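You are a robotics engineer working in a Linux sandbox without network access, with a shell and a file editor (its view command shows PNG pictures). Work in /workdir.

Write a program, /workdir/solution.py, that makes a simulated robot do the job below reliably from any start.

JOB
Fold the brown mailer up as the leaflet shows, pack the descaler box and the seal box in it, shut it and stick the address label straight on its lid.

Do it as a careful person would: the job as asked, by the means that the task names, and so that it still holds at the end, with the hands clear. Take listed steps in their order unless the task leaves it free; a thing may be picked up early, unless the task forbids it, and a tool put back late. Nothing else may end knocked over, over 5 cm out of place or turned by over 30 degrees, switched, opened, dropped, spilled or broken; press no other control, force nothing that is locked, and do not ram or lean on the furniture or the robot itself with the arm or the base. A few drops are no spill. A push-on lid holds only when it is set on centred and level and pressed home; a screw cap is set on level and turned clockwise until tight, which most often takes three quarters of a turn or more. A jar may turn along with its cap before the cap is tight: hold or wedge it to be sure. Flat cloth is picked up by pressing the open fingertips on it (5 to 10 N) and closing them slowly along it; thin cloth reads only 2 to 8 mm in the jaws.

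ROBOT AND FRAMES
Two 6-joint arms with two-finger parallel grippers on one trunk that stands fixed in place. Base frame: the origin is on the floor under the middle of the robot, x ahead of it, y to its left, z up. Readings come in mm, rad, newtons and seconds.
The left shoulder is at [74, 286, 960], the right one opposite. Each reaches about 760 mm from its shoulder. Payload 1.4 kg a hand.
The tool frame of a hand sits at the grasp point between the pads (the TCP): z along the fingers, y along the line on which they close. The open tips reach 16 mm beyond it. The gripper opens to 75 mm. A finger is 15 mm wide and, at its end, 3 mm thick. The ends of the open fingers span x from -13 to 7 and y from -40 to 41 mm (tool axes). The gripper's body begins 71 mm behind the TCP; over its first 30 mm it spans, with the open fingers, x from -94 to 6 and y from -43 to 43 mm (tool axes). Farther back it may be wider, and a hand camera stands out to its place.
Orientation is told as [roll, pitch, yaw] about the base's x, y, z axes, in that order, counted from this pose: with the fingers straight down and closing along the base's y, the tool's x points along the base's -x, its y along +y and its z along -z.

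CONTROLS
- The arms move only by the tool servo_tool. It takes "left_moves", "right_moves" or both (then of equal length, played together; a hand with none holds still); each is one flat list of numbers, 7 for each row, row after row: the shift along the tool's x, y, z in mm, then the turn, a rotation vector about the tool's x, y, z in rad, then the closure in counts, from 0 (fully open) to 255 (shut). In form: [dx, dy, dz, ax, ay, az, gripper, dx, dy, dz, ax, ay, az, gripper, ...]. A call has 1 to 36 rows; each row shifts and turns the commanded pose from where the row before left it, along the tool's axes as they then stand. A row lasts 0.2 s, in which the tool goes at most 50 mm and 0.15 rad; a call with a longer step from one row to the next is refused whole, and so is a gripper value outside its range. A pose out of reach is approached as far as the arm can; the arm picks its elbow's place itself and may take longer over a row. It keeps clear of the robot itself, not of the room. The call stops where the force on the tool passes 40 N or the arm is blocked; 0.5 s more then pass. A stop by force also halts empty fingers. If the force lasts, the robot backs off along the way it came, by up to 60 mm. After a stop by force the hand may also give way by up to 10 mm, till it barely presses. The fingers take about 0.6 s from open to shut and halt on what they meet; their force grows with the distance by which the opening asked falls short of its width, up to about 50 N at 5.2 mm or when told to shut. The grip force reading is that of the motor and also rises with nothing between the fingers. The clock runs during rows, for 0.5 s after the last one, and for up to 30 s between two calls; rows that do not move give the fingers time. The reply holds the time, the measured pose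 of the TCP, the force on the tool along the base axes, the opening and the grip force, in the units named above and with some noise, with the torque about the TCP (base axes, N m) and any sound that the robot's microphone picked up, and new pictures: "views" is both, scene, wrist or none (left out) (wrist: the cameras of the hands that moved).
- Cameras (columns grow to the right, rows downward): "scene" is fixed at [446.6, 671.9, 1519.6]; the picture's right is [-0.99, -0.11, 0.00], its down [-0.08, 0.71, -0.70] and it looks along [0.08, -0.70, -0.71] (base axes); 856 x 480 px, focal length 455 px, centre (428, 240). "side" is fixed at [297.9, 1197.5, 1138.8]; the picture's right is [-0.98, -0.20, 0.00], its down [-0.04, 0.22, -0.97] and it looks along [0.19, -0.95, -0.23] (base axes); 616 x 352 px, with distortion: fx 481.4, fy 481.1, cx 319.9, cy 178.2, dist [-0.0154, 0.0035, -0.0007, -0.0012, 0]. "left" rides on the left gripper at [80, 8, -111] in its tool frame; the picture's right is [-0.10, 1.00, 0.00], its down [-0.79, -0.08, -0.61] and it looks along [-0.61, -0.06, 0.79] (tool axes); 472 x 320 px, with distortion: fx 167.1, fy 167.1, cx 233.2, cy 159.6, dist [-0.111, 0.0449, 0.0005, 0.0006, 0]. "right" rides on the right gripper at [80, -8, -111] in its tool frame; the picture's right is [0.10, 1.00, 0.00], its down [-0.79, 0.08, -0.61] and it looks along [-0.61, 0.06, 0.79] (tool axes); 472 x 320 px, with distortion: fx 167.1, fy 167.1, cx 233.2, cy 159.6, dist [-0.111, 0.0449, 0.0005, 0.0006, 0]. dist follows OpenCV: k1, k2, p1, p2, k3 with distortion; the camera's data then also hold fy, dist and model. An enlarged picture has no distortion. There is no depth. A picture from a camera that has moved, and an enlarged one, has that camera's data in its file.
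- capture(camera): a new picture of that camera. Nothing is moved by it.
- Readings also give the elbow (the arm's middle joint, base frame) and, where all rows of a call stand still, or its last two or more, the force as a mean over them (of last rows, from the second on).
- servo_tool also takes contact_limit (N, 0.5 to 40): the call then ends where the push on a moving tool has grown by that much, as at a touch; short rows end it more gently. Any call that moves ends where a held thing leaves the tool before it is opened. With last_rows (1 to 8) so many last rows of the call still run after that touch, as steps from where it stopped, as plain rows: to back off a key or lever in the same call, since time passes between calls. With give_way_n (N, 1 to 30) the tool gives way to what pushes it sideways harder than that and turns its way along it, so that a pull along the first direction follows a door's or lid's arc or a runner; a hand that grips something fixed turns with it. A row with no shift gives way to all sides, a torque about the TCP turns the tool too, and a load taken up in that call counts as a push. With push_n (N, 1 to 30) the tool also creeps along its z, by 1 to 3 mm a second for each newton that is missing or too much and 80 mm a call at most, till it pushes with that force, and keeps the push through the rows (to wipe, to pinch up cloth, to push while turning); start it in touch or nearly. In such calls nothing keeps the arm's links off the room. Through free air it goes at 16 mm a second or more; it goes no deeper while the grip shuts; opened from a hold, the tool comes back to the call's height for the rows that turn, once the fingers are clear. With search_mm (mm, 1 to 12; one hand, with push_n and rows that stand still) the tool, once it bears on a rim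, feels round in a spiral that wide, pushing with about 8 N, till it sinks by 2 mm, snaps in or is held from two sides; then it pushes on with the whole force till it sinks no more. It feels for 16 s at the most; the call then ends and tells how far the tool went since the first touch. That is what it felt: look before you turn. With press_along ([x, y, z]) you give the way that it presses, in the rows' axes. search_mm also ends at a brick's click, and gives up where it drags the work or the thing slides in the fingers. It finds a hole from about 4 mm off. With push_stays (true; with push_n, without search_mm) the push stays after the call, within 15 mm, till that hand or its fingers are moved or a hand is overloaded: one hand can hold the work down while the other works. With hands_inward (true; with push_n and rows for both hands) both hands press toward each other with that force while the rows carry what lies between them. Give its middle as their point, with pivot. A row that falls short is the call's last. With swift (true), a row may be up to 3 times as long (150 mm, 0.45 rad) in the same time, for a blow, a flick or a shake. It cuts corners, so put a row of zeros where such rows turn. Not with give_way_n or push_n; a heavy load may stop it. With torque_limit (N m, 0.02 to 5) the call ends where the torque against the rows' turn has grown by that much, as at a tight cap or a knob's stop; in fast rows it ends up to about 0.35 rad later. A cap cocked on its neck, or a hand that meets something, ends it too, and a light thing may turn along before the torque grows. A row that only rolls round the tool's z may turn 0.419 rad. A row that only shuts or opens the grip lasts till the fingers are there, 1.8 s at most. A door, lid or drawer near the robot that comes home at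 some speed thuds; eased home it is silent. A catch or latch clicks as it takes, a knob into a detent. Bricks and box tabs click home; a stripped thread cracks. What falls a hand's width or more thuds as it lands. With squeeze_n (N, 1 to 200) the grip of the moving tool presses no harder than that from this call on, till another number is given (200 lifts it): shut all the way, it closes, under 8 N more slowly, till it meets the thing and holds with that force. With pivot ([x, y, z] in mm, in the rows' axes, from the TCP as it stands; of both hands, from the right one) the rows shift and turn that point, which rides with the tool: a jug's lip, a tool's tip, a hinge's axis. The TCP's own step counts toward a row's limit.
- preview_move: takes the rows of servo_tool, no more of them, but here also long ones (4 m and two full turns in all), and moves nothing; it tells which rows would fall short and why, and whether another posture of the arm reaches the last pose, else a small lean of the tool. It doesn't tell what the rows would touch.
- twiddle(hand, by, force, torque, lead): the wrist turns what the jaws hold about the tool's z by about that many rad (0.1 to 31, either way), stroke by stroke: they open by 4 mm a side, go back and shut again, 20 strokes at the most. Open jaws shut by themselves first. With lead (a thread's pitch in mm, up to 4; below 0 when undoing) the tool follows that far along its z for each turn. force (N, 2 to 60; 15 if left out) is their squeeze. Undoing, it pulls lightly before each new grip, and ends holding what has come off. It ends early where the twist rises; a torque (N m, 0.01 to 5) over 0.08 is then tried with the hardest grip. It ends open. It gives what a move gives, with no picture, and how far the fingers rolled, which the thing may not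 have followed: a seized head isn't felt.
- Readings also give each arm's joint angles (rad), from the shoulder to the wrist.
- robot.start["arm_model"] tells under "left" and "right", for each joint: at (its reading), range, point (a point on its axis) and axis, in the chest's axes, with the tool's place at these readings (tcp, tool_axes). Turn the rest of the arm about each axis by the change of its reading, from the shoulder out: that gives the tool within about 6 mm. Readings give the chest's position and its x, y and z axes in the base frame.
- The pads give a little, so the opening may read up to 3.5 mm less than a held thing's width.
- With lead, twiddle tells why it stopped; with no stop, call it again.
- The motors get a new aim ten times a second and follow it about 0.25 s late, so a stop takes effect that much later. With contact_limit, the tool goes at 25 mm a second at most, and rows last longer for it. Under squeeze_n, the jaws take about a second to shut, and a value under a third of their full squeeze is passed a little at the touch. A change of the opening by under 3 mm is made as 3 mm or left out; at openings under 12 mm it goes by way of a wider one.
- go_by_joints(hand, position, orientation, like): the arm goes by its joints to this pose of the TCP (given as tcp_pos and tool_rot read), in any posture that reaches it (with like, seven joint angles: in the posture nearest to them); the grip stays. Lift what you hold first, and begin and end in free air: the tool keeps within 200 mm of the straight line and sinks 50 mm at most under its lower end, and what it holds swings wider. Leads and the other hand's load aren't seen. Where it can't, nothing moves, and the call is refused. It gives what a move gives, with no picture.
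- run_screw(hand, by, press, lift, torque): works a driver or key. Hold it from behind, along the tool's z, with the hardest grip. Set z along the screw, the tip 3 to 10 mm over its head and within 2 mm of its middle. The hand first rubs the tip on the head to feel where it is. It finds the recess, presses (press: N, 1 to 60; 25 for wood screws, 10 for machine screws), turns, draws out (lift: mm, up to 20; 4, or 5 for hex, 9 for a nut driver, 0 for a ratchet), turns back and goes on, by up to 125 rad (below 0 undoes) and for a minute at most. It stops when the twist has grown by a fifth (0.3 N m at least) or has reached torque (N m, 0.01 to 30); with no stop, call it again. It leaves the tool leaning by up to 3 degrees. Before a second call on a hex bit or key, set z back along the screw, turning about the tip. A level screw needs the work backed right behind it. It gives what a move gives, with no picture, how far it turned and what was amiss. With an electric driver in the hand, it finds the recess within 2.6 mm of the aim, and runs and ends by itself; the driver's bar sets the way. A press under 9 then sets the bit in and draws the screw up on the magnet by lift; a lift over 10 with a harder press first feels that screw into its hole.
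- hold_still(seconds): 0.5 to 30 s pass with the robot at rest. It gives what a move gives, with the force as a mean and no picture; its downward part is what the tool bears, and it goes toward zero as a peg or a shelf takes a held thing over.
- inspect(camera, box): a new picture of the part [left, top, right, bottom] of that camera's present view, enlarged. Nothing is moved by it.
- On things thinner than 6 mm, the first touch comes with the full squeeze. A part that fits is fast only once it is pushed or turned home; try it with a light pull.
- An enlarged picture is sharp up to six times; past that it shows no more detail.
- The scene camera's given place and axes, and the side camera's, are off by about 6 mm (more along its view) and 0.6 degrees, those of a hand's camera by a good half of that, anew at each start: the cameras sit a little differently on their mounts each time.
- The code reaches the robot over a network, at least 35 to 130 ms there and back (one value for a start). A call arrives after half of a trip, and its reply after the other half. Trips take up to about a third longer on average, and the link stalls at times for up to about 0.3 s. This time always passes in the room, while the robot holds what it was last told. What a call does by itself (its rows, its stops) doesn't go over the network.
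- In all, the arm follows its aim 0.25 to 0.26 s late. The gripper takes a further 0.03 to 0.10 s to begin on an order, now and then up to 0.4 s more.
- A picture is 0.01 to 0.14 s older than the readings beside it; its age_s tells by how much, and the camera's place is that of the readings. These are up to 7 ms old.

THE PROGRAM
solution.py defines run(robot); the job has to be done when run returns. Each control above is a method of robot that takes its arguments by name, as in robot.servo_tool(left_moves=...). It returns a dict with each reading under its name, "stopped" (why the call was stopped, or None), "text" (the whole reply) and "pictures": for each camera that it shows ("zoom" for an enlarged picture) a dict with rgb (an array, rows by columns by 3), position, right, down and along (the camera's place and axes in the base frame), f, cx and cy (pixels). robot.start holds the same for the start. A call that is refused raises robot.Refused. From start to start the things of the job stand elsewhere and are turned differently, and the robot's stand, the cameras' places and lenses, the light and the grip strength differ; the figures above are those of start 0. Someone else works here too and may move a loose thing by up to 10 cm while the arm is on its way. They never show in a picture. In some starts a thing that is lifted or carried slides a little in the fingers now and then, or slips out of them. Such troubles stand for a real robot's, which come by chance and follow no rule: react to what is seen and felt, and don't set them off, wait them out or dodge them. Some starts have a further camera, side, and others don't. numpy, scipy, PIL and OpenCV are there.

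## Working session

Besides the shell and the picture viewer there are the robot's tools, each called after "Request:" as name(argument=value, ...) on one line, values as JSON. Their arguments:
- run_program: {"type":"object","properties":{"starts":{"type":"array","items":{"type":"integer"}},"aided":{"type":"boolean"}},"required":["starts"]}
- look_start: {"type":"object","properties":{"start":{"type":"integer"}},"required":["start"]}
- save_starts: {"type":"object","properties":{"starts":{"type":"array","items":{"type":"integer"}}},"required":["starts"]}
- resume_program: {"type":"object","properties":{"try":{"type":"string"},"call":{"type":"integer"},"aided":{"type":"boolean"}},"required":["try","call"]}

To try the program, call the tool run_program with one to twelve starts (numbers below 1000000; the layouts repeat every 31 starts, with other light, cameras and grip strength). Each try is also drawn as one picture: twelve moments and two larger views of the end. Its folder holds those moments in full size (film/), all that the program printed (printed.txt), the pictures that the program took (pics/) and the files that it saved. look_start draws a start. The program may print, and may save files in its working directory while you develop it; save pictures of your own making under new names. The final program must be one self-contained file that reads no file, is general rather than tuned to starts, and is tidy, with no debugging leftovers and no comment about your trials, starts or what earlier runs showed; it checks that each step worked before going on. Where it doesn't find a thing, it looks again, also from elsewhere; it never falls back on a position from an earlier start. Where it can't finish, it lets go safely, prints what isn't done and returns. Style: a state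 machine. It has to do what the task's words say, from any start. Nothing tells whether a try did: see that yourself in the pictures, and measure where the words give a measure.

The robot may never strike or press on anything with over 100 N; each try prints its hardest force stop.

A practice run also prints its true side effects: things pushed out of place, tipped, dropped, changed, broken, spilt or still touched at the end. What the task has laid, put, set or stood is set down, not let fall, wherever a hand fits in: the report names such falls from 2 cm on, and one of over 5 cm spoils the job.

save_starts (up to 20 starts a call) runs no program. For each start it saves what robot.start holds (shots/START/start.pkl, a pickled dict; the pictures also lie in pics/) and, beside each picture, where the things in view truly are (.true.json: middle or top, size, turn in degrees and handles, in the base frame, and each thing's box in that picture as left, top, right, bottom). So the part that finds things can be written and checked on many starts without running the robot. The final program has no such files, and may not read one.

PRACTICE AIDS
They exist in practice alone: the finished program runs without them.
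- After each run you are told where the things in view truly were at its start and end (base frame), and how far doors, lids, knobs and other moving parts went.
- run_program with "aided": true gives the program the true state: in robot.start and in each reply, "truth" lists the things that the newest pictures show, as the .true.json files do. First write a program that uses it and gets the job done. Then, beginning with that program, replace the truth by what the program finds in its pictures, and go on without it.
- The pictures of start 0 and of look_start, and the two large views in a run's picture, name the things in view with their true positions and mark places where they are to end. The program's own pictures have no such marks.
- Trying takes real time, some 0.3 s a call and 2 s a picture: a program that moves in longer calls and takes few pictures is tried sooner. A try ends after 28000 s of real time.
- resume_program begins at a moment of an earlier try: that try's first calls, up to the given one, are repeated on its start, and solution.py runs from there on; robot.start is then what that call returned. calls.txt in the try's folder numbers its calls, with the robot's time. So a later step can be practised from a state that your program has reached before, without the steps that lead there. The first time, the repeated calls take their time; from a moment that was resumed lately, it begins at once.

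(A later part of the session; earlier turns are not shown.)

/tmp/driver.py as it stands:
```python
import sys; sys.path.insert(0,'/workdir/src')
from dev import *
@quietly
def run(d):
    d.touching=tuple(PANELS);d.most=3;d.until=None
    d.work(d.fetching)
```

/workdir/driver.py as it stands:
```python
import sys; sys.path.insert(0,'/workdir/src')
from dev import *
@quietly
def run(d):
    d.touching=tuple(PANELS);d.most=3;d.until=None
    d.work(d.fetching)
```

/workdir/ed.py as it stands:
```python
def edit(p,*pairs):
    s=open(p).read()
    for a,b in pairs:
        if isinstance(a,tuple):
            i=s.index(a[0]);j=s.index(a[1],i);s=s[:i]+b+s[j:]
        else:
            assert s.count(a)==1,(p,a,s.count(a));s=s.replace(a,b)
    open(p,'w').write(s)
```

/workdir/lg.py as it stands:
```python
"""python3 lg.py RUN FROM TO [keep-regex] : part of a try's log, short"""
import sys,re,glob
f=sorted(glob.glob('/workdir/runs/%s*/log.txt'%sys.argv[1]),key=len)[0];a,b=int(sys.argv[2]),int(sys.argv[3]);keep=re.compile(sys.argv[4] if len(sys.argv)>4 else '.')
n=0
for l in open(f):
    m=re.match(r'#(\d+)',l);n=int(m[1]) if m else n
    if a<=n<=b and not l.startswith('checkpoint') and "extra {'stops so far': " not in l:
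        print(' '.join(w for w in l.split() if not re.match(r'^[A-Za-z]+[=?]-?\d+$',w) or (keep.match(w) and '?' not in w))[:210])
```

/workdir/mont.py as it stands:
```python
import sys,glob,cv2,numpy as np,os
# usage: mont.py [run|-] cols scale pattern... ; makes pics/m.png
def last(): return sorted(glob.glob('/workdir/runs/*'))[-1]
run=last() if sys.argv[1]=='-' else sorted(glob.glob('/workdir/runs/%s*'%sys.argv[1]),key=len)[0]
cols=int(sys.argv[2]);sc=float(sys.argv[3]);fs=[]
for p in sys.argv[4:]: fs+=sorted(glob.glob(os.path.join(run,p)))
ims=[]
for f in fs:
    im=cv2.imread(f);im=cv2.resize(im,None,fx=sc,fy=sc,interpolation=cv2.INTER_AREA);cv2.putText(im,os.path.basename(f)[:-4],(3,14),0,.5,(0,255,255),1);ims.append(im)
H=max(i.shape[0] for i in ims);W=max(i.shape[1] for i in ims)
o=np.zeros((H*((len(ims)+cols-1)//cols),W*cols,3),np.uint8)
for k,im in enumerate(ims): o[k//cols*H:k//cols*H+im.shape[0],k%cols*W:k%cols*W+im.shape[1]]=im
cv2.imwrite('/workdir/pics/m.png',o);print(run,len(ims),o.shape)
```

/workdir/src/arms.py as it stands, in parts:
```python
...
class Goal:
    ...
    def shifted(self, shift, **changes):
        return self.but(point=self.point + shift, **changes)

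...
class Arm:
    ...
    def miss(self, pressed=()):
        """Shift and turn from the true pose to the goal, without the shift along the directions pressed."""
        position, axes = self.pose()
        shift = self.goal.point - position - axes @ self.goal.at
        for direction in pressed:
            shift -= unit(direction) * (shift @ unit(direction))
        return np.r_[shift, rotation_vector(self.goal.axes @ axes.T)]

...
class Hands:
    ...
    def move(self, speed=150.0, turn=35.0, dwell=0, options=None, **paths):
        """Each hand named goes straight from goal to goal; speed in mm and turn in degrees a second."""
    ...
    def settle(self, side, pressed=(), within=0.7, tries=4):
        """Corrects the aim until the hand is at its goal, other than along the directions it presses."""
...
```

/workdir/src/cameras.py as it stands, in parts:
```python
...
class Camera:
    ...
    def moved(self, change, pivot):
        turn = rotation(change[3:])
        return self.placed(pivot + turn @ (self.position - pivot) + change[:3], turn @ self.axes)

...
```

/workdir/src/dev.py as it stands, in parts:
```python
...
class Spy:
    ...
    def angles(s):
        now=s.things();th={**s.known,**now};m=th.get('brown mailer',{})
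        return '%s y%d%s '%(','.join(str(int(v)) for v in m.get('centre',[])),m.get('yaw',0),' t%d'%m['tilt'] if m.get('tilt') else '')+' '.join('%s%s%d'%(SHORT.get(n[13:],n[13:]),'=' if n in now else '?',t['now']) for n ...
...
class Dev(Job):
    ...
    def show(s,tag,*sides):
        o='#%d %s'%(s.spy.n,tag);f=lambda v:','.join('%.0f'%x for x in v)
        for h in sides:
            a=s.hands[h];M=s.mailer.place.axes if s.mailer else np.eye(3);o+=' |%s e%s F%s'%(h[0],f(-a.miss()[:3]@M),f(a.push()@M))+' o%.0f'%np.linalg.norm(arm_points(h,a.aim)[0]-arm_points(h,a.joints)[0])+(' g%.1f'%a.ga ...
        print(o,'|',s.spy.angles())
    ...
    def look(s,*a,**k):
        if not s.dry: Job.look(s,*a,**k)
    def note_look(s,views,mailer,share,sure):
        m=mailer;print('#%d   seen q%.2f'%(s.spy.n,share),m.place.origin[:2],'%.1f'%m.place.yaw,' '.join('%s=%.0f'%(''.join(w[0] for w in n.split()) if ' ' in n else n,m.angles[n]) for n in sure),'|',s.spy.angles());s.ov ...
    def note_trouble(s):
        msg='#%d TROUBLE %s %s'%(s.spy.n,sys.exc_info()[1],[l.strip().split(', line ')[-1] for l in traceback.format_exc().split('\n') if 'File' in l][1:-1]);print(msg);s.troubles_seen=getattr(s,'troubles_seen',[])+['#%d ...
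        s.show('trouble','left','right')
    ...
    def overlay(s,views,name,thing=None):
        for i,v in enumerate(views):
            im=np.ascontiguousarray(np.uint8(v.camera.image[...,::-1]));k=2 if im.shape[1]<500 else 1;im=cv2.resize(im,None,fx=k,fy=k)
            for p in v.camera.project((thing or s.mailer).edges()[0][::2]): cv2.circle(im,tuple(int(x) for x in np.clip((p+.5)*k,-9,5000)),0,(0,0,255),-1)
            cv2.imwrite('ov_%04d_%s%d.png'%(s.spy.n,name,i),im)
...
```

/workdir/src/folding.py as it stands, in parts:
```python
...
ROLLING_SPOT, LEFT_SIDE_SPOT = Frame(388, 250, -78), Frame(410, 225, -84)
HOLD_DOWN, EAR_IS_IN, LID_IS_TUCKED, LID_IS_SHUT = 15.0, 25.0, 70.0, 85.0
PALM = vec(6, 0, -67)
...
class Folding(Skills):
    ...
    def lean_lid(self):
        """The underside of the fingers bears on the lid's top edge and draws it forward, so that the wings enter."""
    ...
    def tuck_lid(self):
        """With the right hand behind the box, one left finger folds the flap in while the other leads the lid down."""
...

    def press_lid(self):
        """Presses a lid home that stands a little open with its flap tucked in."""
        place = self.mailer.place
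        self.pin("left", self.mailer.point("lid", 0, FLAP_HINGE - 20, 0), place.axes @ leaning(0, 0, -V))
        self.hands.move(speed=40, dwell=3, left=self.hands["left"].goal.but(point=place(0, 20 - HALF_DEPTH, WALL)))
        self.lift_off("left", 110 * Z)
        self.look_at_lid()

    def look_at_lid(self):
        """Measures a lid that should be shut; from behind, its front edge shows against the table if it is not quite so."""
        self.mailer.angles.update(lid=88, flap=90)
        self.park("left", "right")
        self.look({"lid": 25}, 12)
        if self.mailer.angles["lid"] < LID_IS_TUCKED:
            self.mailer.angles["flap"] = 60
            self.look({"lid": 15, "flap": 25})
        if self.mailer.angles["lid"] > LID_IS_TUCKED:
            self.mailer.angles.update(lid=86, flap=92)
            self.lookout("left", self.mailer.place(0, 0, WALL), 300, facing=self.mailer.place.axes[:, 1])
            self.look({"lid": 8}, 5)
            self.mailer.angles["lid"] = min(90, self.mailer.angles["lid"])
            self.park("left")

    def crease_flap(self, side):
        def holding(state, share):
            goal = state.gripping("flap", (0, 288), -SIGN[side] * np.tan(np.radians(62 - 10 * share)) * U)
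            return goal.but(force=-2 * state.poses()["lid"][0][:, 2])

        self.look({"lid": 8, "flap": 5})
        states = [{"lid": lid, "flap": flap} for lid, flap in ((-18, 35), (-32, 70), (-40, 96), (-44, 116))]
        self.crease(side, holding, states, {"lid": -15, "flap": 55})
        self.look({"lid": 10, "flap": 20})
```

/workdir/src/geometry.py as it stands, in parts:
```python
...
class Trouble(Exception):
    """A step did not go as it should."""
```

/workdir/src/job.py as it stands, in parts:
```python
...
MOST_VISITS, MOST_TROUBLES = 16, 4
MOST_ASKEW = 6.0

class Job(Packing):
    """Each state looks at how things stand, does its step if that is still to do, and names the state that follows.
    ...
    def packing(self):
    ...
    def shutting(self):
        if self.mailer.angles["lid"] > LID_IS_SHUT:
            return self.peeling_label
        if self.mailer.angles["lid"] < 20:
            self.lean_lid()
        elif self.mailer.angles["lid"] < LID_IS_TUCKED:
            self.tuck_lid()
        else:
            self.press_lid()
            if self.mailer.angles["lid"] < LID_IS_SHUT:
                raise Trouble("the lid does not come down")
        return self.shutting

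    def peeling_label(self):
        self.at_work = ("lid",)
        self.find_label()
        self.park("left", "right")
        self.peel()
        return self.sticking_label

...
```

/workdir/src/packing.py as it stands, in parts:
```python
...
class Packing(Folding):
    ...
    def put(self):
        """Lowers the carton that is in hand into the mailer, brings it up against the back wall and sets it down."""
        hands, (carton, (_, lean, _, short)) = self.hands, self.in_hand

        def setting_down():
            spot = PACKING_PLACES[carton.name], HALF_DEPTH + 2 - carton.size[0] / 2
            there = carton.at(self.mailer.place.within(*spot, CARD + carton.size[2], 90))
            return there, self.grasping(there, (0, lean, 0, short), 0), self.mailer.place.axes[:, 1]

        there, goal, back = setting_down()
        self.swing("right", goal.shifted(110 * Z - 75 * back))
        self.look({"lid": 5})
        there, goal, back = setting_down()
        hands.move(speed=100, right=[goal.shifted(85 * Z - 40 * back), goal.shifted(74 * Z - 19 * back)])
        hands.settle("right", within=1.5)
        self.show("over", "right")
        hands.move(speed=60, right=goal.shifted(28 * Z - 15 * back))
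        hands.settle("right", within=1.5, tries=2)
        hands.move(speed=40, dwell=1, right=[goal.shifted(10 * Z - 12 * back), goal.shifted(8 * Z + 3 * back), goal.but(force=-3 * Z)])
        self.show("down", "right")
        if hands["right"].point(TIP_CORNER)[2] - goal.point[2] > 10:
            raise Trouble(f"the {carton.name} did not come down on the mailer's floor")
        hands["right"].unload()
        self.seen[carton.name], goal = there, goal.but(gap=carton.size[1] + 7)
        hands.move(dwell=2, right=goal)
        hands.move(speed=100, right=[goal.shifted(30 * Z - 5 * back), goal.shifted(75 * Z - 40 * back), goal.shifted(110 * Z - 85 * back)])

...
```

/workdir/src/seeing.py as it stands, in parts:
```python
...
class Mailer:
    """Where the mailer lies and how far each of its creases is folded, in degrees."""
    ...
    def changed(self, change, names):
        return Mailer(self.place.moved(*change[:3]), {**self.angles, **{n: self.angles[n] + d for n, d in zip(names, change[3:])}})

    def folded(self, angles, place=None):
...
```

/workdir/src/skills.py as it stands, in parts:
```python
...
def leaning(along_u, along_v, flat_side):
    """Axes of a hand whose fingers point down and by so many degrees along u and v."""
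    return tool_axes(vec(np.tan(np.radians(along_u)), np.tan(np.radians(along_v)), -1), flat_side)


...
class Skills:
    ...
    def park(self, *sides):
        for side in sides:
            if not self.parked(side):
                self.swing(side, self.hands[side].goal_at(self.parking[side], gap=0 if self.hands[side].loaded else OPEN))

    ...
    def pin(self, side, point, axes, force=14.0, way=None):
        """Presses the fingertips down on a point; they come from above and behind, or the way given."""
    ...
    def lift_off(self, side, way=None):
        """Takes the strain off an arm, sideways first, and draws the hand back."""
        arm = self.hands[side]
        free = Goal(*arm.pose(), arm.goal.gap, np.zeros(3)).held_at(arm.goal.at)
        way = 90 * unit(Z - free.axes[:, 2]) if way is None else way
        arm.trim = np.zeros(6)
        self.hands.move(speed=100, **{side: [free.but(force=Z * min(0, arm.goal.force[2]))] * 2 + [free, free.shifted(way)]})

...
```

Request:
resume_program(try="112_start70", call=764, aided=true)

```text
start 70: the program ran to its end; ended at 1225 s after 47 calls; force stops 0; side effects: none; picture: runs/113_start70/film.png
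truly, at the start (base frame, mm): brown mailer middle [446.0, 314.0, 741.0], turned -100.0 degrees; descaler box middle [635.0, -55.0, 762.0], turned 163.0 degrees; brown mailer inside top [450.0, 313.0, 743.0], turned -100.0 degrees; seal box middle [611.0, -137.0, 761.0], turned 163.0 degrees; address label middle [583.0, -231.0, 827.0], turned 163.0 degrees; brown mailer right front ear middle [334.0, 210.0, 741.0], turned to -0.0 degrees (shut 90.0, open 0.0); brown mailer right inner wall middle [411.0, 118.0, 741.0], turned to 0.0 degrees (shut 90.0, open 0.0); brown mailer right wall top middle [417.0, 152.0, 741.0], turned to 0.0 degrees (shut 90.0, open 0.0); brown mailer right outer wall middle [423.0, 186.0, 741.0], turned to 0.0 degrees (shut 90.0, open 0.0); brown mailer front wall middle [355.0, 330.0, 741.0], turned to 0.0 degrees (shut 90.0, open 0.0); brown mailer right back ear middle [514.0, 177.0, 741.0], turned to 0.0 degrees (shut 90.0, open 0.0); brown mailer back wall middle [538.0, 297.0, 741.0], turned to -0.0 degrees (shut 90.0, open 0.0); brown mailer left front ear middle [378.0, 451.0, 741.0], turned to -0.0 degrees (shut 90.0, open 0.0); brown mailer right lid wing middle [609.0, 172.0, 741.0], turned to 0.0 degrees (shut 90.0, open 0.0); label feeder middle [572.0, -267.0, 789.0], turned 163.0 degrees; brown mailer left outer wall middle [469.0, 442.0, 741.0], turned to 0.0 degrees (shut 90.0, open 0.0)
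truly, at the end (base frame, mm): brown mailer middle [375.0, 203.0, 741.0], turned -86.0 degrees; descaler box middle [360.0, 231.0, 753.0], turned -175.0 degrees; brown mailer inside top [379.0, 203.0, 743.0], turned -86.0 degrees; seal box middle [365.0, 168.0, 752.0], turned -175.0 degrees; address label middle [583.0, -231.0, 827.0], turned 163.0 degrees; brown mailer left wall top middle [369.0, 298.0, 805.0], turned to 81.1 degrees (shut 90.0, open 0.0); brown mailer left front ear middle [334.0, 295.0, 772.0], turned to 89.5 degrees (shut 90.0, open 0.0); brown mailer left lid wing middle [366.0, 289.0, 789.0], turned to 90.1 degrees (shut 90.0, open 0.0); brown mailer left outer wall middle [368.0, 301.0, 773.0], turned to 89.6 degrees (shut 90.0, open 0.0); brown mailer left inner wall middle [369.0, 294.0, 775.0], turned to 98.2 degrees (shut 90.0, open 0.0); brown mailer left back ear middle [402.0, 300.0, 771.0], turned to 89.6 degrees (shut 90.0, open 0.0); brown mailer tuck flap middle [317.0, 199.0, 792.0], turned to 96.7 degrees (shut 90.0, open 0.0); brown mailer front wall middle [313.0, 198.0, 773.0], turned to 89.0 degrees (shut 90.0, open 0.0)
truly, parts that move: brown mailer right front ear turns from 90 (shut) to 0 (open) degrees: -0 at the start, -2.2 to 150.6 on the way, 89.5 at the end; brown mailer right inner wall turns from 90 (shut) to 0 (open) degrees: 0 at the start, 0 to 110.2 on the way, 94.3 at the end; brown mailer right wall top turns from 90 (shut) to 0 (open) degrees: 0 at the start, 0 to 99.1 on the way, 85 at the end; brown mailer right outer wall turns from 90 (shut) to 0 (open) degrees: 0 at the start, -0.1 to 90.4 on the way, 89.6 at the end; brown mailer front wall turns from 90 (shut) to 0 (open) degrees: 0 at the start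, 0 to 135.8 on the way, 89 at the end; brown mailer right back ear turns from 90 (shut) to 0 (open) degrees: 0 at the start, -73.8 to 148.8 on the way, 89.6 at the end; brown mailer back wall turns from 90 (shut) to 0 (open) degrees: -0 at the start, -0 to 161.7 on the way, 90.9 at the end; brown mailer left front ear turns from 90 (shut) to 0 (open) degrees: -0 at the start, -2.2 to 151.3 on the way, 89.5 at the end
#765   seen q0.93 [371.  199.7] -86.2 lid=88 | 375,203,741 y-86 F=89 lbe=89 lfe=89 LI=98 lw=90 LO=89 LT=81 TF=96
#770   seen q0.87 [368.8 199.1] -86.4 lid=83 | 375,203,741 y-86 B=90 F=89 lbe=89 lfe=89 LI=98 lw=90 LO=89 LT=81 LID=81 RT=85 TF=96
#771 MARK shutting t1160 | 375,203,741 y-86 B?90 F=89 lbe=89 lfe=89 LI=98 lw=90 LO=89 LT=81 LID?81 RT?85 TF=96
checkpoint shutting4 call 771
#780   seen q0.94 [371.2 199.7] -86.3 lid=88 | 375,203,741 y-86 B?90 F=89 lbe=89 lfe=89 LI=98 lw=90 LO=89 LT=81 LID?81 rfe?89 RI?94 rw?92 RT?85 TF=96
#785   seen q0.85 [368.8 199.2] -86.4 lid=83 | 375,203,741 y-86 B=90 F=89 lbe=89 lfe=89 LI=98 lw=90 LO=89 LT=81 LID=81 rfe?89 RI?94 rw?92 RT=85 TF=96
Trouble in shutting: the lid does not come down
#786 TROUBLE the lid does not come down []
#786 trouble |l e0,3,-1 F-0,-0,1 o3 |r e-1,1,-0 F0,-0,0 o1 | 375,203,741 y-86 B?90 F=89 lbe=89 lfe=89 LI=98 lw=90 LO=89 LT=81 LID?81 rfe?89 RI?94 rw?92 RT?85 TF=96
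#788   seen q0.94 [371.1 199.8] -86.3  | 375,203,741 y-86 B?90 F=89 lbe=89 lfe=89 LI=98 lw=90 LO=89 LT=81 LID?81 rfe?89 RI?94 rw?92 RT?85 TF=96
#793   seen q0.97 [370.6 199.6] -86.5 lid=81 flap=98 | 375,203,741 y-86 B=90 F=89 lbe?89 lfe=89 LI=98 lw=90 LO=89 LT=81 LID=81 rfe?89 RI?94 rw=92 RT=85 TF=96
#795   seen q0.97 [370.7 199.7] -86.4 lid=81 flap=98 | 375,203,741 y-86 B=90 F=89 lbe?89 lfe=89 LI=98 lw=90 LO=89 LT=81 LID=81 rfe?89 RI?94 rw=92 RT=85 TF=96
#796 MARK shutting t1200 | 375,203,741 y-86 B?90 F=89 lbe=89 lfe=89 LI=98 lw=90 LO=89 LT=81 LID?81 rfe?89 RI?94 rw?92 RT?85 TF=96
checkpoint shutting5 call 796
#805   seen q0.93 [371.2 199.8] -86.2 lid=88 | 375,203,741 y-86 B?90 F=89 lbe=89 lfe=89 LI=98 lw=90 LO=89 LT=81 LID?81 rfe?89 RI?94 rw?92 RT?85 TF=96
#810   seen q0.76 [368.7 198.8] -85.8 lid=145 | 375,203,741 y-86 B=90 F=89 lbe=89 lfe=89 LI=98 lw=90 LO=89 LT=81 LID=81 rfe?89 RI?94 rw?92 RT=85 TF=96
#811 MARK shutting t1225 | 375,203,741 y-86 B?90 F=89 lbe=89 lfe=89 LI=98 lw=90 LO=89 LT=81 LID?81 rfe?89 RI?94 rw?92 RT?85 TF=96
checkpoint shutting6 call 811
#811 MARK peeling_label t1225 | 375,203,741 y-86 B?90 F=89 lbe=89 lfe=89 LI=98 lw=90 LO=89 LT=81 LID?81 rfe?89 RI?94 rw?92 RT?85 TF=96
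checkpoint peeling_label call 811
```

```bash
cd /workdir && df -h . | tail -1; nproc; sed -n 1,135p src/cameras.py; python3 mont.py 113_start70 2 0.8 'ov_0785_v1*' 'ov_0810_v1*'
```

```text
/dev/vda        252G   16G   66G  19% /
2
from arms import *
from mailer import *

# ---------------------------------------------------------------- cameras


class Camera:
    """A picture, with its colours multiplied by gains, and the place from which it was taken."""

    def __init__(self, picture, gains=np.ones(3)):
        self.image = np.minimum(picture["rgb"] * gains, 255 * gains.min()).astype(np.float32)
        self.position = vec(*picture["position"])
        u, _, vt = np.linalg.svd(np.array([picture["right"], picture["down"], picture["along"]], float).T)
        self.axes = u @ vt
        self.focal = vec(picture["f"], picture.get("fy", picture["f"]))
        self.centre = vec(picture["cx"], picture["cy"]) - 0.5
        self.lens = np.zeros(5) if picture.get("dist") is None else vec(*picture["dist"])

    def placed(self, position, axes):
        other = object.__new__(Camera)
        vars(other).update(vars(self), position=position, axes=axes)
        return other

    def moved(self, change, pivot):
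        turn = rotation(change[3:])
        return self.placed(pivot + turn @ (self.position - pivot) + change[:3], turn @ self.axes)

    def project(self, points):
        local = (points - self.position) @ self.axes
        depth = np.maximum(local[..., 2], 1e-3)
        x, y = local[..., 0] / depth, local[..., 1] / depth
        k1, k2, p1, p2, _ = self.lens
        r = np.minimum(x * x + y * y, 9)
        k = 1 + k1 * r + k2 * r * r
        return np.stack([x * k + 2 * p1 * x * y + p2 * (r + 2 * x * x),
                         y * k + p1 * (r + 2 * y * y) + 2 * p2 * x * y], -1) * self.focal + self.centre

    def shows(self, pixels, border=3):
        return ((pixels > border) & (pixels < vec(*self.image.shape[1::-1]) - 1 - border)).all(-1)

    def normals(self, points, ways):
        """Pixels of edge points, and the picture's direction to the right of the way along the edge."""
        pixels = self.project(points)
        normals = (self.project(points + 0.1 * ways) - pixels)[:, ::-1] * [-1, 1]
        return pixels, normals / (np.linalg.norm(normals, axis=1, keepdims=True) + 1e-9)

    def warmth(self):
        return self.image[..., 0] - self.image[..., 2]

    def card(self):
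        """How much each pixel looks like brown card: about 1 on card, 0 on the table and on dark things."""
        red, green, blue = cv2.GaussianBlur(self.image, (0, 0), 1).transpose(2, 0, 1)
        tint = (red - blue) / (red + green + blue + 30)
        browns = tint[(tint > 0.1) & (tint < 0.25)]
        level = np.percentile(browns, 70) if browns.size > 300 else 0.16
        return np.clip((tint - level + 0.1) / 0.05, 0, 1)

    def filled(self, image):
        """An image of this camera with its fine dark print closed over."""
        return cv2.morphologyEx(image, cv2.MORPH_CLOSE, np.ones((5, 5)))

    def blue(self):
        red, green, blue = self.image.transpose(2, 0, 1)
        return (self.filled((blue - (red + green) / 2) / (red + green + blue + 30)) - 0.025) / 0.09

    def yellow(self):
        red, green, blue = self.image.transpose(2, 0, 1)
        return (self.filled((np.minimum(red, green) - blue) / (red + green + blue + 30)) - 0.12) / 0.1

    def white(self):
        least = self.filled(self.image.min(2))
        return (least / np.percentile(least, 99.8) - 0.4) / 0.5

    def black(self):
        return np.clip((0.55 - self.image.max(2) / np.percentile(self.image.min(2), 99.8)) / 0.12, 0, 1)

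    def dark(self, grow=3):
        value = cv2.GaussianBlur(self.image.max(2), (0, 0), 1)
        return cv2.dilate(np.uint8(value < 0.42 * np.percentile(value, 85)), np.ones((2 * grow + 1,) * 2)) > 0


def colour_gains(name, picture):
    """The gains that take the cast out of a camera's colours: a hand's camera goes by its grey wrist, the scene camera by the table."""
    camera = Camera(picture)
    height, width = camera.image.shape[:2]
    if name in SIGN:
        colours, true = camera.image[int(0.8 * height):int(0.97 * height), int(0.45 * width):int(0.55 * width)], vec(1.02, 1, 0.96)
    else:
        pixels = camera.project(np.mgrid[340:640:10, -400:600:10, TABLE:TABLE + 1].reshape(3, -1).T)
        columns, rows = np.int32(pixels[camera.shows(pixels)]).T
        colours = sorted((colour for colour in cv2.blur(camera.image, (5, 5))[rows, columns] if colour.min() > 50), key=lambda c: c[0] / c[2])
        colours, true = np.array(colours[len(colours) // 10:len(colours) * 4 // 10]), vec(0.94, 1, 0.98)
    mean = colours.reshape(-1, 3).mean(0)
    return true * mean[1] / mean


def sample(image, pixels):
    return map_coordinates(image, [pixels[..., 1], pixels[..., 0]], order=1, mode="nearest")


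def find_edges(image, pixels, normals, reach):
    """Along each normal, the place where the image falls most steeply, and how steeply."""
    steps = np.arange(-reach - 2, reach + 2.01, 0.5)
    line = pixels[:, None] + steps[:, None] * normals[:, None]
    beside = (normals[:, ::-1] * [1, -1])[:, None]
    fall = -2 * gaussian_filter1d(sum(sample(image, line + k * beside) for k in (-1, 0, 1)) / 3, 1.6, axis=1, order=1)
    best, rows = 4 + np.argmax(fall[:, 4:-4], 1), np.arange(len(pixels))
    a, b, c = (fall[rows, best + k] for k in (-1, 0, 1))
    offsets = steps[best] + 0.5 * np.clip(0.5 * (a - c) / np.minimum(a - 2 * b + c, -1e-6), -1, 1)
    return pixels + offsets[:, None] * normals, b


def fit_camera(camera, image, points, ways, pivot, spread, reaches, hidden):
    """The change of the camera's pose that lays known edges on those in the image, its covariance, and the share found."""
    change = np.zeros(6)
    for reach in reaches:
        pixels, normals = camera.moved(change, pivot).normals(points, ways)
        seen = camera.shows(pixels) & (sample(hidden, pixels) == 0)
        if seen.sum() < 40:
            return None
        edges, fall = find_edges(image, pixels[seen], normals[seen], reach)
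        clear = fall > 0.3 * np.percentile(fall, 75)
        used, edges, normals = points[seen][clear], edges[clear], normals[seen][clear]

        def misfit(x):
            return np.r_[((camera.moved(x, pivot).project(used) - edges) * normals).sum(1), 0.3 * x / spread]

        fit = least_squares(misfit, change, loss="cauchy", f_scale=max(0.3, reach / 6), x_scale=spread)
        change = fit.x
    return change, 0.25 * np.linalg.inv(fit.jac.T @ fit.jac), (abs(fit.fun[:-6]) < 0.6).sum() / seen.sum()


def on_table(camera, image, left, far, size, step, height=TABLE):
    """The image as seen from above: rows run toward the robot from x = far, columns to its right from y = left."""
    rows, columns = np.mgrid[:size[0], :size[1]]
/workdir/runs/113_start70 2 (512, 1510, 3)
```

View /workdir/pics/m.png

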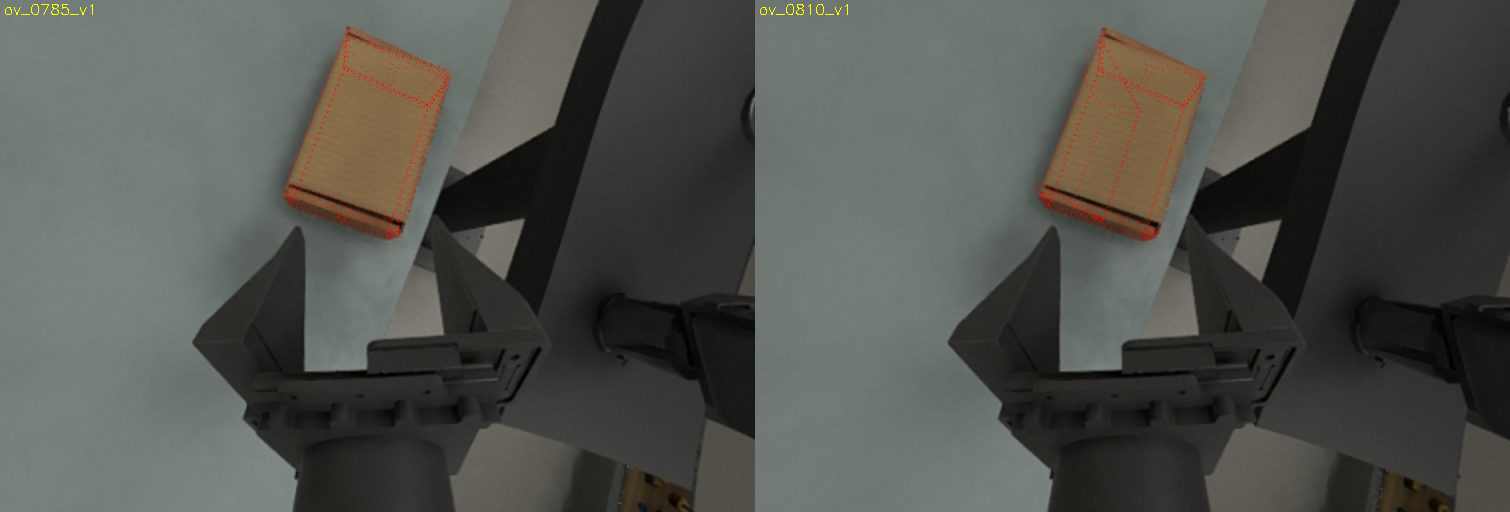

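```bash
cd /workdir && python3 - <<'E'
from ed import edit
edit('src/folding.py',
(('    def press_lid','    def crease_flap'),
'''    def press_lid(self):
        """Presses the lid home near its front edge; tells how much higher than on a shut lid the fingertips come to rest."""
        place, arm = self.mailer.place, self.hands["left"]
        self.pin("left", place(0, -40, WALL + CARD / 2), place.axes @ leaning(0, 0, V), force=10)
        proud = -arm.miss()[2]
        self.show(f"proud {proud:.1f}", "left")
        self.lift_off("left")
        return proud

    def look_at_lid(self):
        """Looks whether the lid has stayed down, and if it has not, how its flap stands."""
        self.mailer.angles.update(lid=90, flap=90)
        self.park("left", "right")
        self.look({"lid": 25}, 12)
        if self.mailer.angles["lid"] < LID_IS_TUCKED:
            self.mailer.angles["flap"] = 60
            self.look({"lid": 15, "flap": 25})

'''),
('HOLD_DOWN, EAR_IS_IN, LID_IS_TUCKED, LID_IS_SHUT = 15.0, 25.0, 70.0, 85.0','HOLD_DOWN, EAR_IS_IN, LID_IS_TUCKED = 15.0, 25.0, 72.0'))
edit('src/job.py',
(('        if self.mailer.angles["lid"] > LID_IS_SHUT:','    def peeling'),
'''        if self.mailer.angles["lid"] > LID_IS_TUCKED:
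            return self.pressing_lid
        if self.mailer.angles["lid"] < 20:
            self.lean_lid()
        else:
            self.tuck_lid()
        return self.shutting

    def pressing_lid(self):
        if self.press_lid() > MOST_PROUD:
            raise Trouble("the lid does not come down")
        self.look_at_lid()
        return self.peeling_label if self.mailer.angles["lid"] > LID_IS_TUCKED else self.shutting

'''),
('if self.mailer.angles["lid"] < LID_IS_SHUT:\n            print','if self.mailer.angles["lid"] < LID_IS_TUCKED:\n            print'),
('MOST_ASKEW = 6.0','MOST_ASKEW, MOST_PROUD = 6.0, 8.0'))
edit('src/seeing.py',
('''        return Mailer(self.place.moved(*change[:3]), {**self.angles, **{n: self.angles[n] + d for n, d in zip(names, change[3:])}})
''','''        angles = {**self.angles, **{name: self.angles[name] + more for name, more in zip(names, change[3:])}}
        return Mailer(self.place.moved(*change[:3]), {**angles, "lid": min(90, angles["lid"])})
'''))
edit('src/dev.py',
("s.overlay(views,'v',mailer)\n","s.overlay(views,'v',mailer)\n        pickle.dump(([(dict(vars(v.camera),image=np.uint8(v.camera.image)),v.hidden) for v in views],s.mailer,dict(sure),s.drift,mailer,share,s.spy.angles(),getattr(s,'reached','')),open('look_%04d.pkl'%s.spy.n,'wb'))\n"),
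("        if not s.dry: Job.look(s,*a,**k)","        s.drift=k.get('drift',a[1] if len(a)>1 else 8.0)\n        if not s.dry: Job.look(s,*a,**k)"))
E
cp driver.py solution.py;python3 mock.py 0 2>&1 | cut -c1-200 | grep -E 'shutting|pressing|packing|check|done'; ./res.sh 112_start70 packing2 peeling_label
```

```text
MOCK shutting lean_lid 541 {'left trunk': -2}
MOCK shutting swing 123 {'right feeder': 5}
MOCK shutting pin 164 {'right feeder': -6}
MOCK shutting pin 166 {'right feeder': -9}
MOCK shutting bear_down 172 {'right feeder': -9}
MOCK shutting lift_off 191 {'right feeder': -7}
MOCK pressing_lid pin 164 {'left reach': ((-0.56), '[-24.   1. 124.  55.  90. 150.]')}
MOCK pressing_lid pin 166 {'left reach': ((-0.56), '[-24.   9. 133.  38.  90. 150.]')}
MOCK pressing_lid bear_down 172 {'left reach': ((-0.56), '[-24.  10. 133.  37.  90. 150.]')}
MOCK pressing_lid lift_off 191 {'left reach': ((-0.62), '[-24.  10. 133.  37.  90. 153.]')}
mock done []
checkpoint packing2 call 548
```

Request:
resume_program(try="112_start70", call=548, aided=true)

```text
start 70: the program ran to its end; ended at 1223 s after 264 calls; force stops 0; side effects: none; picture: runs/114_start70/film.png
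truly, at the start (base frame, mm): brown mailer middle [446.0, 314.0, 741.0], turned -100.0 degrees; descaler box middle [635.0, -55.0, 762.0], turned 163.0 degrees; brown mailer inside top [450.0, 313.0, 743.0], turned -100.0 degrees; seal box middle [611.0, -137.0, 761.0], turned 163.0 degrees; address label middle [583.0, -231.0, 827.0], turned 163.0 degrees; brown mailer right front ear middle [334.0, 210.0, 741.0], turned to -0.0 degrees (shut 90.0, open 0.0); brown mailer right inner wall middle [411.0, 118.0, 741.0], turned to 0.0 degrees (shut 90.0, open 0.0); brown mailer right wall top middle [417.0, 152.0, 741.0], turned to 0.0 degrees (shut 90.0, open 0.0); brown mailer right outer wall middle [423.0, 186.0, 741.0], turned to 0.0 degrees (shut 90.0, open 0.0); brown mailer front wall middle [355.0, 330.0, 741.0], turned to 0.0 degrees (shut 90.0, open 0.0); brown mailer right back ear middle [514.0, 177.0, 741.0], turned to 0.0 degrees (shut 90.0, open 0.0); brown mailer back wall middle [538.0, 297.0, 741.0], turned to -0.0 degrees (shut 90.0, open 0.0); brown mailer left front ear middle [378.0, 451.0, 741.0], turned to -0.0 degrees (shut 90.0, open 0.0); brown mailer right lid wing middle [609.0, 172.0, 741.0], turned to 0.0 degrees (shut 90.0, open 0.0); label feeder middle [572.0, -267.0, 789.0], turned 163.0 degrees; brown mailer left outer wall middle [469.0, 442.0, 741.0], turned to 0.0 degrees (shut 90.0, open 0.0)
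truly, at the end (base frame, mm): brown mailer middle [374.0, 203.0, 741.0], turned -86.0 degrees; descaler box middle [372.0, 229.0, 753.0], turned -177.0 degrees; brown mailer inside top [378.0, 203.0, 743.0], turned -86.0 degrees; seal box middle [395.0, 170.0, 752.0], turned -175.0 degrees; address label middle [583.0, -231.0, 827.0], turned 163.0 degrees; brown mailer left wall top middle [368.0, 298.0, 805.0], turned to 81.0 degrees (shut 90.0, open 0.0); brown mailer left front ear middle [333.0, 295.0, 772.0], turned to 89.5 degrees (shut 90.0, open 0.0); brown mailer left outer wall middle [367.0, 301.0, 773.0], turned to 89.6 degrees (shut 90.0, open 0.0); brown mailer left inner wall middle [368.0, 294.0, 775.0], turned to 98.2 degrees (shut 90.0, open 0.0); brown mailer left lid wing middle [368.0, 289.0, 779.0], turned to 92.4 degrees (shut 90.0, open 0.0); brown mailer left back ear middle [401.0, 300.0, 771.0], turned to 89.6 degrees (shut 90.0, open 0.0); brown mailer front wall middle [312.0, 199.0, 773.0], turned to 89.2 degrees (shut 90.0, open 0.0); label feeder middle [572.0, -267.0, 789.0], turned 163.0 degrees; brown mailer tuck flap middle [315.0, 199.0, 772.0], turned to 88.6 degrees (shut 90.0, open 0.0)
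truly, parts that move: brown mailer right front ear turns from 90 (shut) to 0 (open) degrees: -0 at the start, -2.2 to 150.6 on the way, 89.5 at the end; brown mailer right inner wall turns from 90 (shut) to 0 (open) degrees: 0 at the start, 0 to 110.2 on the way, 94 at the end; brown mailer right wall top turns from 90 (shut) to 0 (open) degrees: 0 at the start, 0 to 99.1 on the way, 85.3 at the end; brown mailer right outer wall turns from 90 (shut) to 0 (open) degrees: 0 at the start, -0.1 to 90.4 on the way, 89.6 at the end; brown mailer front wall turns from 90 (shut) to 0 (open) degrees: 0 at the start, 0 to 135.8 on the way, 89.2 at the end; brown mailer right back ear turns from 90 (shut) to 0 (open) degrees: 0 at the start, -73.8 to 148.8 on the way, 89.6 at the end; brown mailer back wall turns from 90 (shut) to 0 (open) degrees: -0 at the start, -0 to 161.7 on the way, 91.2 at the end; brown mailer left front ear turns from 90 (shut) to 0 (open) degrees: -0 at the start, -2.2 to 151.3 on the way, 89.5 at the end
reached
pressing_lid
#791 pressing_lid: the left hand cannot reach [330. 228. 899.]
#801 pressing_lid: the left hand cannot reach [330. 228. 899.]
#811 pressing_lid: the left hand cannot reach [330. 228. 899.]
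```

```bash
cd /workdir && python3 lg.py 114_start70 548 640 '^(LID)=' | cut -c1-170; grep -n 'def press_lid' -A9 src/folding.py
```

```text
#548 MARK packing t822 | 435,178,741 y-55 LID=-6
#551 close 0.86 0.61 [403.2 193.9 763. ] -141.8 true [407.0, 193.0, 753.0] -144.0
#553 seen q0.98 [430.4 174.7] -55.2 | 435,178,741 y-55 LID=-6
#553 in box u 59 v -58 askew -177
#560 before 0.41 [408.2 194.1 763. ] -143.4 true [407.0, 193.0, 753.0] -144.0
#568 astride |r e0,1,1 F0,0,-1 o7 | 435,178,741 y-55
#569 closed |r e2,2,0 F-0,0,-1 o7 g49.7 | 435,178,741 y-55
#573 seen q0.84 [424.6 169.7] -54.5 | 429,173,741 y-54 LID=-6
#578 over |r e-0,1,-0 F-0,0,0 o4 g49.7 | 429,173,741 y-54 LID=-6
#580 down |r e5,-10,1 F-0,1,-4 o21 g49.6 | 429,173,741 y-54 LID=-6
#582 MARK packing t869 | 429,173,741 y-54 LID=-6
#585 close 0.89 0.91 [407.5 191.4 763. ] -144.4 true [413.0, 193.0, 753.0] -145.0
#587 seen q0.99 [424.4 169.7] -54.5 | 429,173,741 y-54 LID=-6
#587 in box u 53 v -46 askew -180
#587 MARK packing t875 | 429,173,741 y-54 LID=-6
#590 close 0.87 0.80 [ 609. -138.4 770. ] -16.8 true [611.0, -137.0, 761.0] 163.0
#590 grasp 10 (0, 38, -11, 0)
#595 before 0.56 [ 614.2 -143. 770. ] -17.2 true [611.0, -137.0, 761.0] 163.0
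#603 astride |r e2,3,9 F2,2,-5 o27 | 429,173,741 y-54 LID=-6
#604 closed |r e-0,7,8 F1,1,-4 o26 g46.8 | 429,173,741 y-54 LID=-6
#608 seen q0.89 [424.7 169.5] -54.6 | 429,173,741 y-54 LID=-6
#610 over |r e-1,0,0 F0,0,-1 o3 g46.2 | 429,173,741 y-54 LID=-6
#613 down |r e-0,4,6 F-0,2,-6 o39 g45.4 | 429,173,741 y-54 LID=-6
#615 MARK packing t918 | 429,173,741 y-54 LID=-6
#618 close 0.91 0.93 [456.9 156. 761. ] -145.3 true [463.0, 156.0, 752.0] -144.0
#620 seen q0.95 [424.4 169.7] -54.6 | 429,173,741 y-54 LID=-6
#620 in box u 53 v -19 askew 179
#620 MARK packing t925 | 429,173,741 y-54 LID=-6
#620 MARK placing_for_wings t925 | 429,173,741 y-54 LID=-6
#622 seen q0.97 [424.6 169.6] -54.6 | 429,173,741 y-54
#633 set down |l e-1,-3,-1 F1,1,-1 o8 g8.8 | 416,226,743 y-56 t1 LID=-6
#633 MARK folding_left_wing t947 | 416,226,743 y-56 t1 LID=-6
583:    def press_lid(self):
584-        """Presses the lid home near its front edge; tells how much higher than on a shut lid the fingertips come to rest."""
585-        place, arm = self.mailer.place, self.hands["left"]
586-        self.pin("left", place(0, -40, WALL + CARD / 2), place.axes @ leaning(0, 0, V), force=10)
587-        proud = -arm.miss()[2]
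588-        self.show(f"proud {proud:.1f}", "left")
589-        self.lift_off("left")
590-        return proud
591-
592-    def look_at_lid(self):
```

```bash
cd /workdir && python3 - <<'E'
from ed import edit
edit('src/folding.py',('place.axes @ leaning(0, 0, V), force=10)','place.axes @ leaning(0, 0, -V), force=10)'))
edit('src/packing.py',
('''        hands.move(speed=40, dwell=1, right=[goal.shifted(10 * Z - 12 * back), goal.shifted(8 * Z + 3 * back), goal.but(force=-3 * Z)])
''','''        hands.move(speed=40, right=[goal.shifted(14 * Z - 12 * back), goal.shifted(12 * Z + 2 * back)])
        hands.settle("right", within=2, tries=2)
        self.show("back", "right")
        hands.move(speed=40, dwell=1, right=goal.but(force=-3 * Z))
'''))
E
cp driver.py solution.py;python3 mock.py 0 2>&1 | cut -c1-200 | grep -E 'pressing|packing|check|done'
```

```text
mock done []
```

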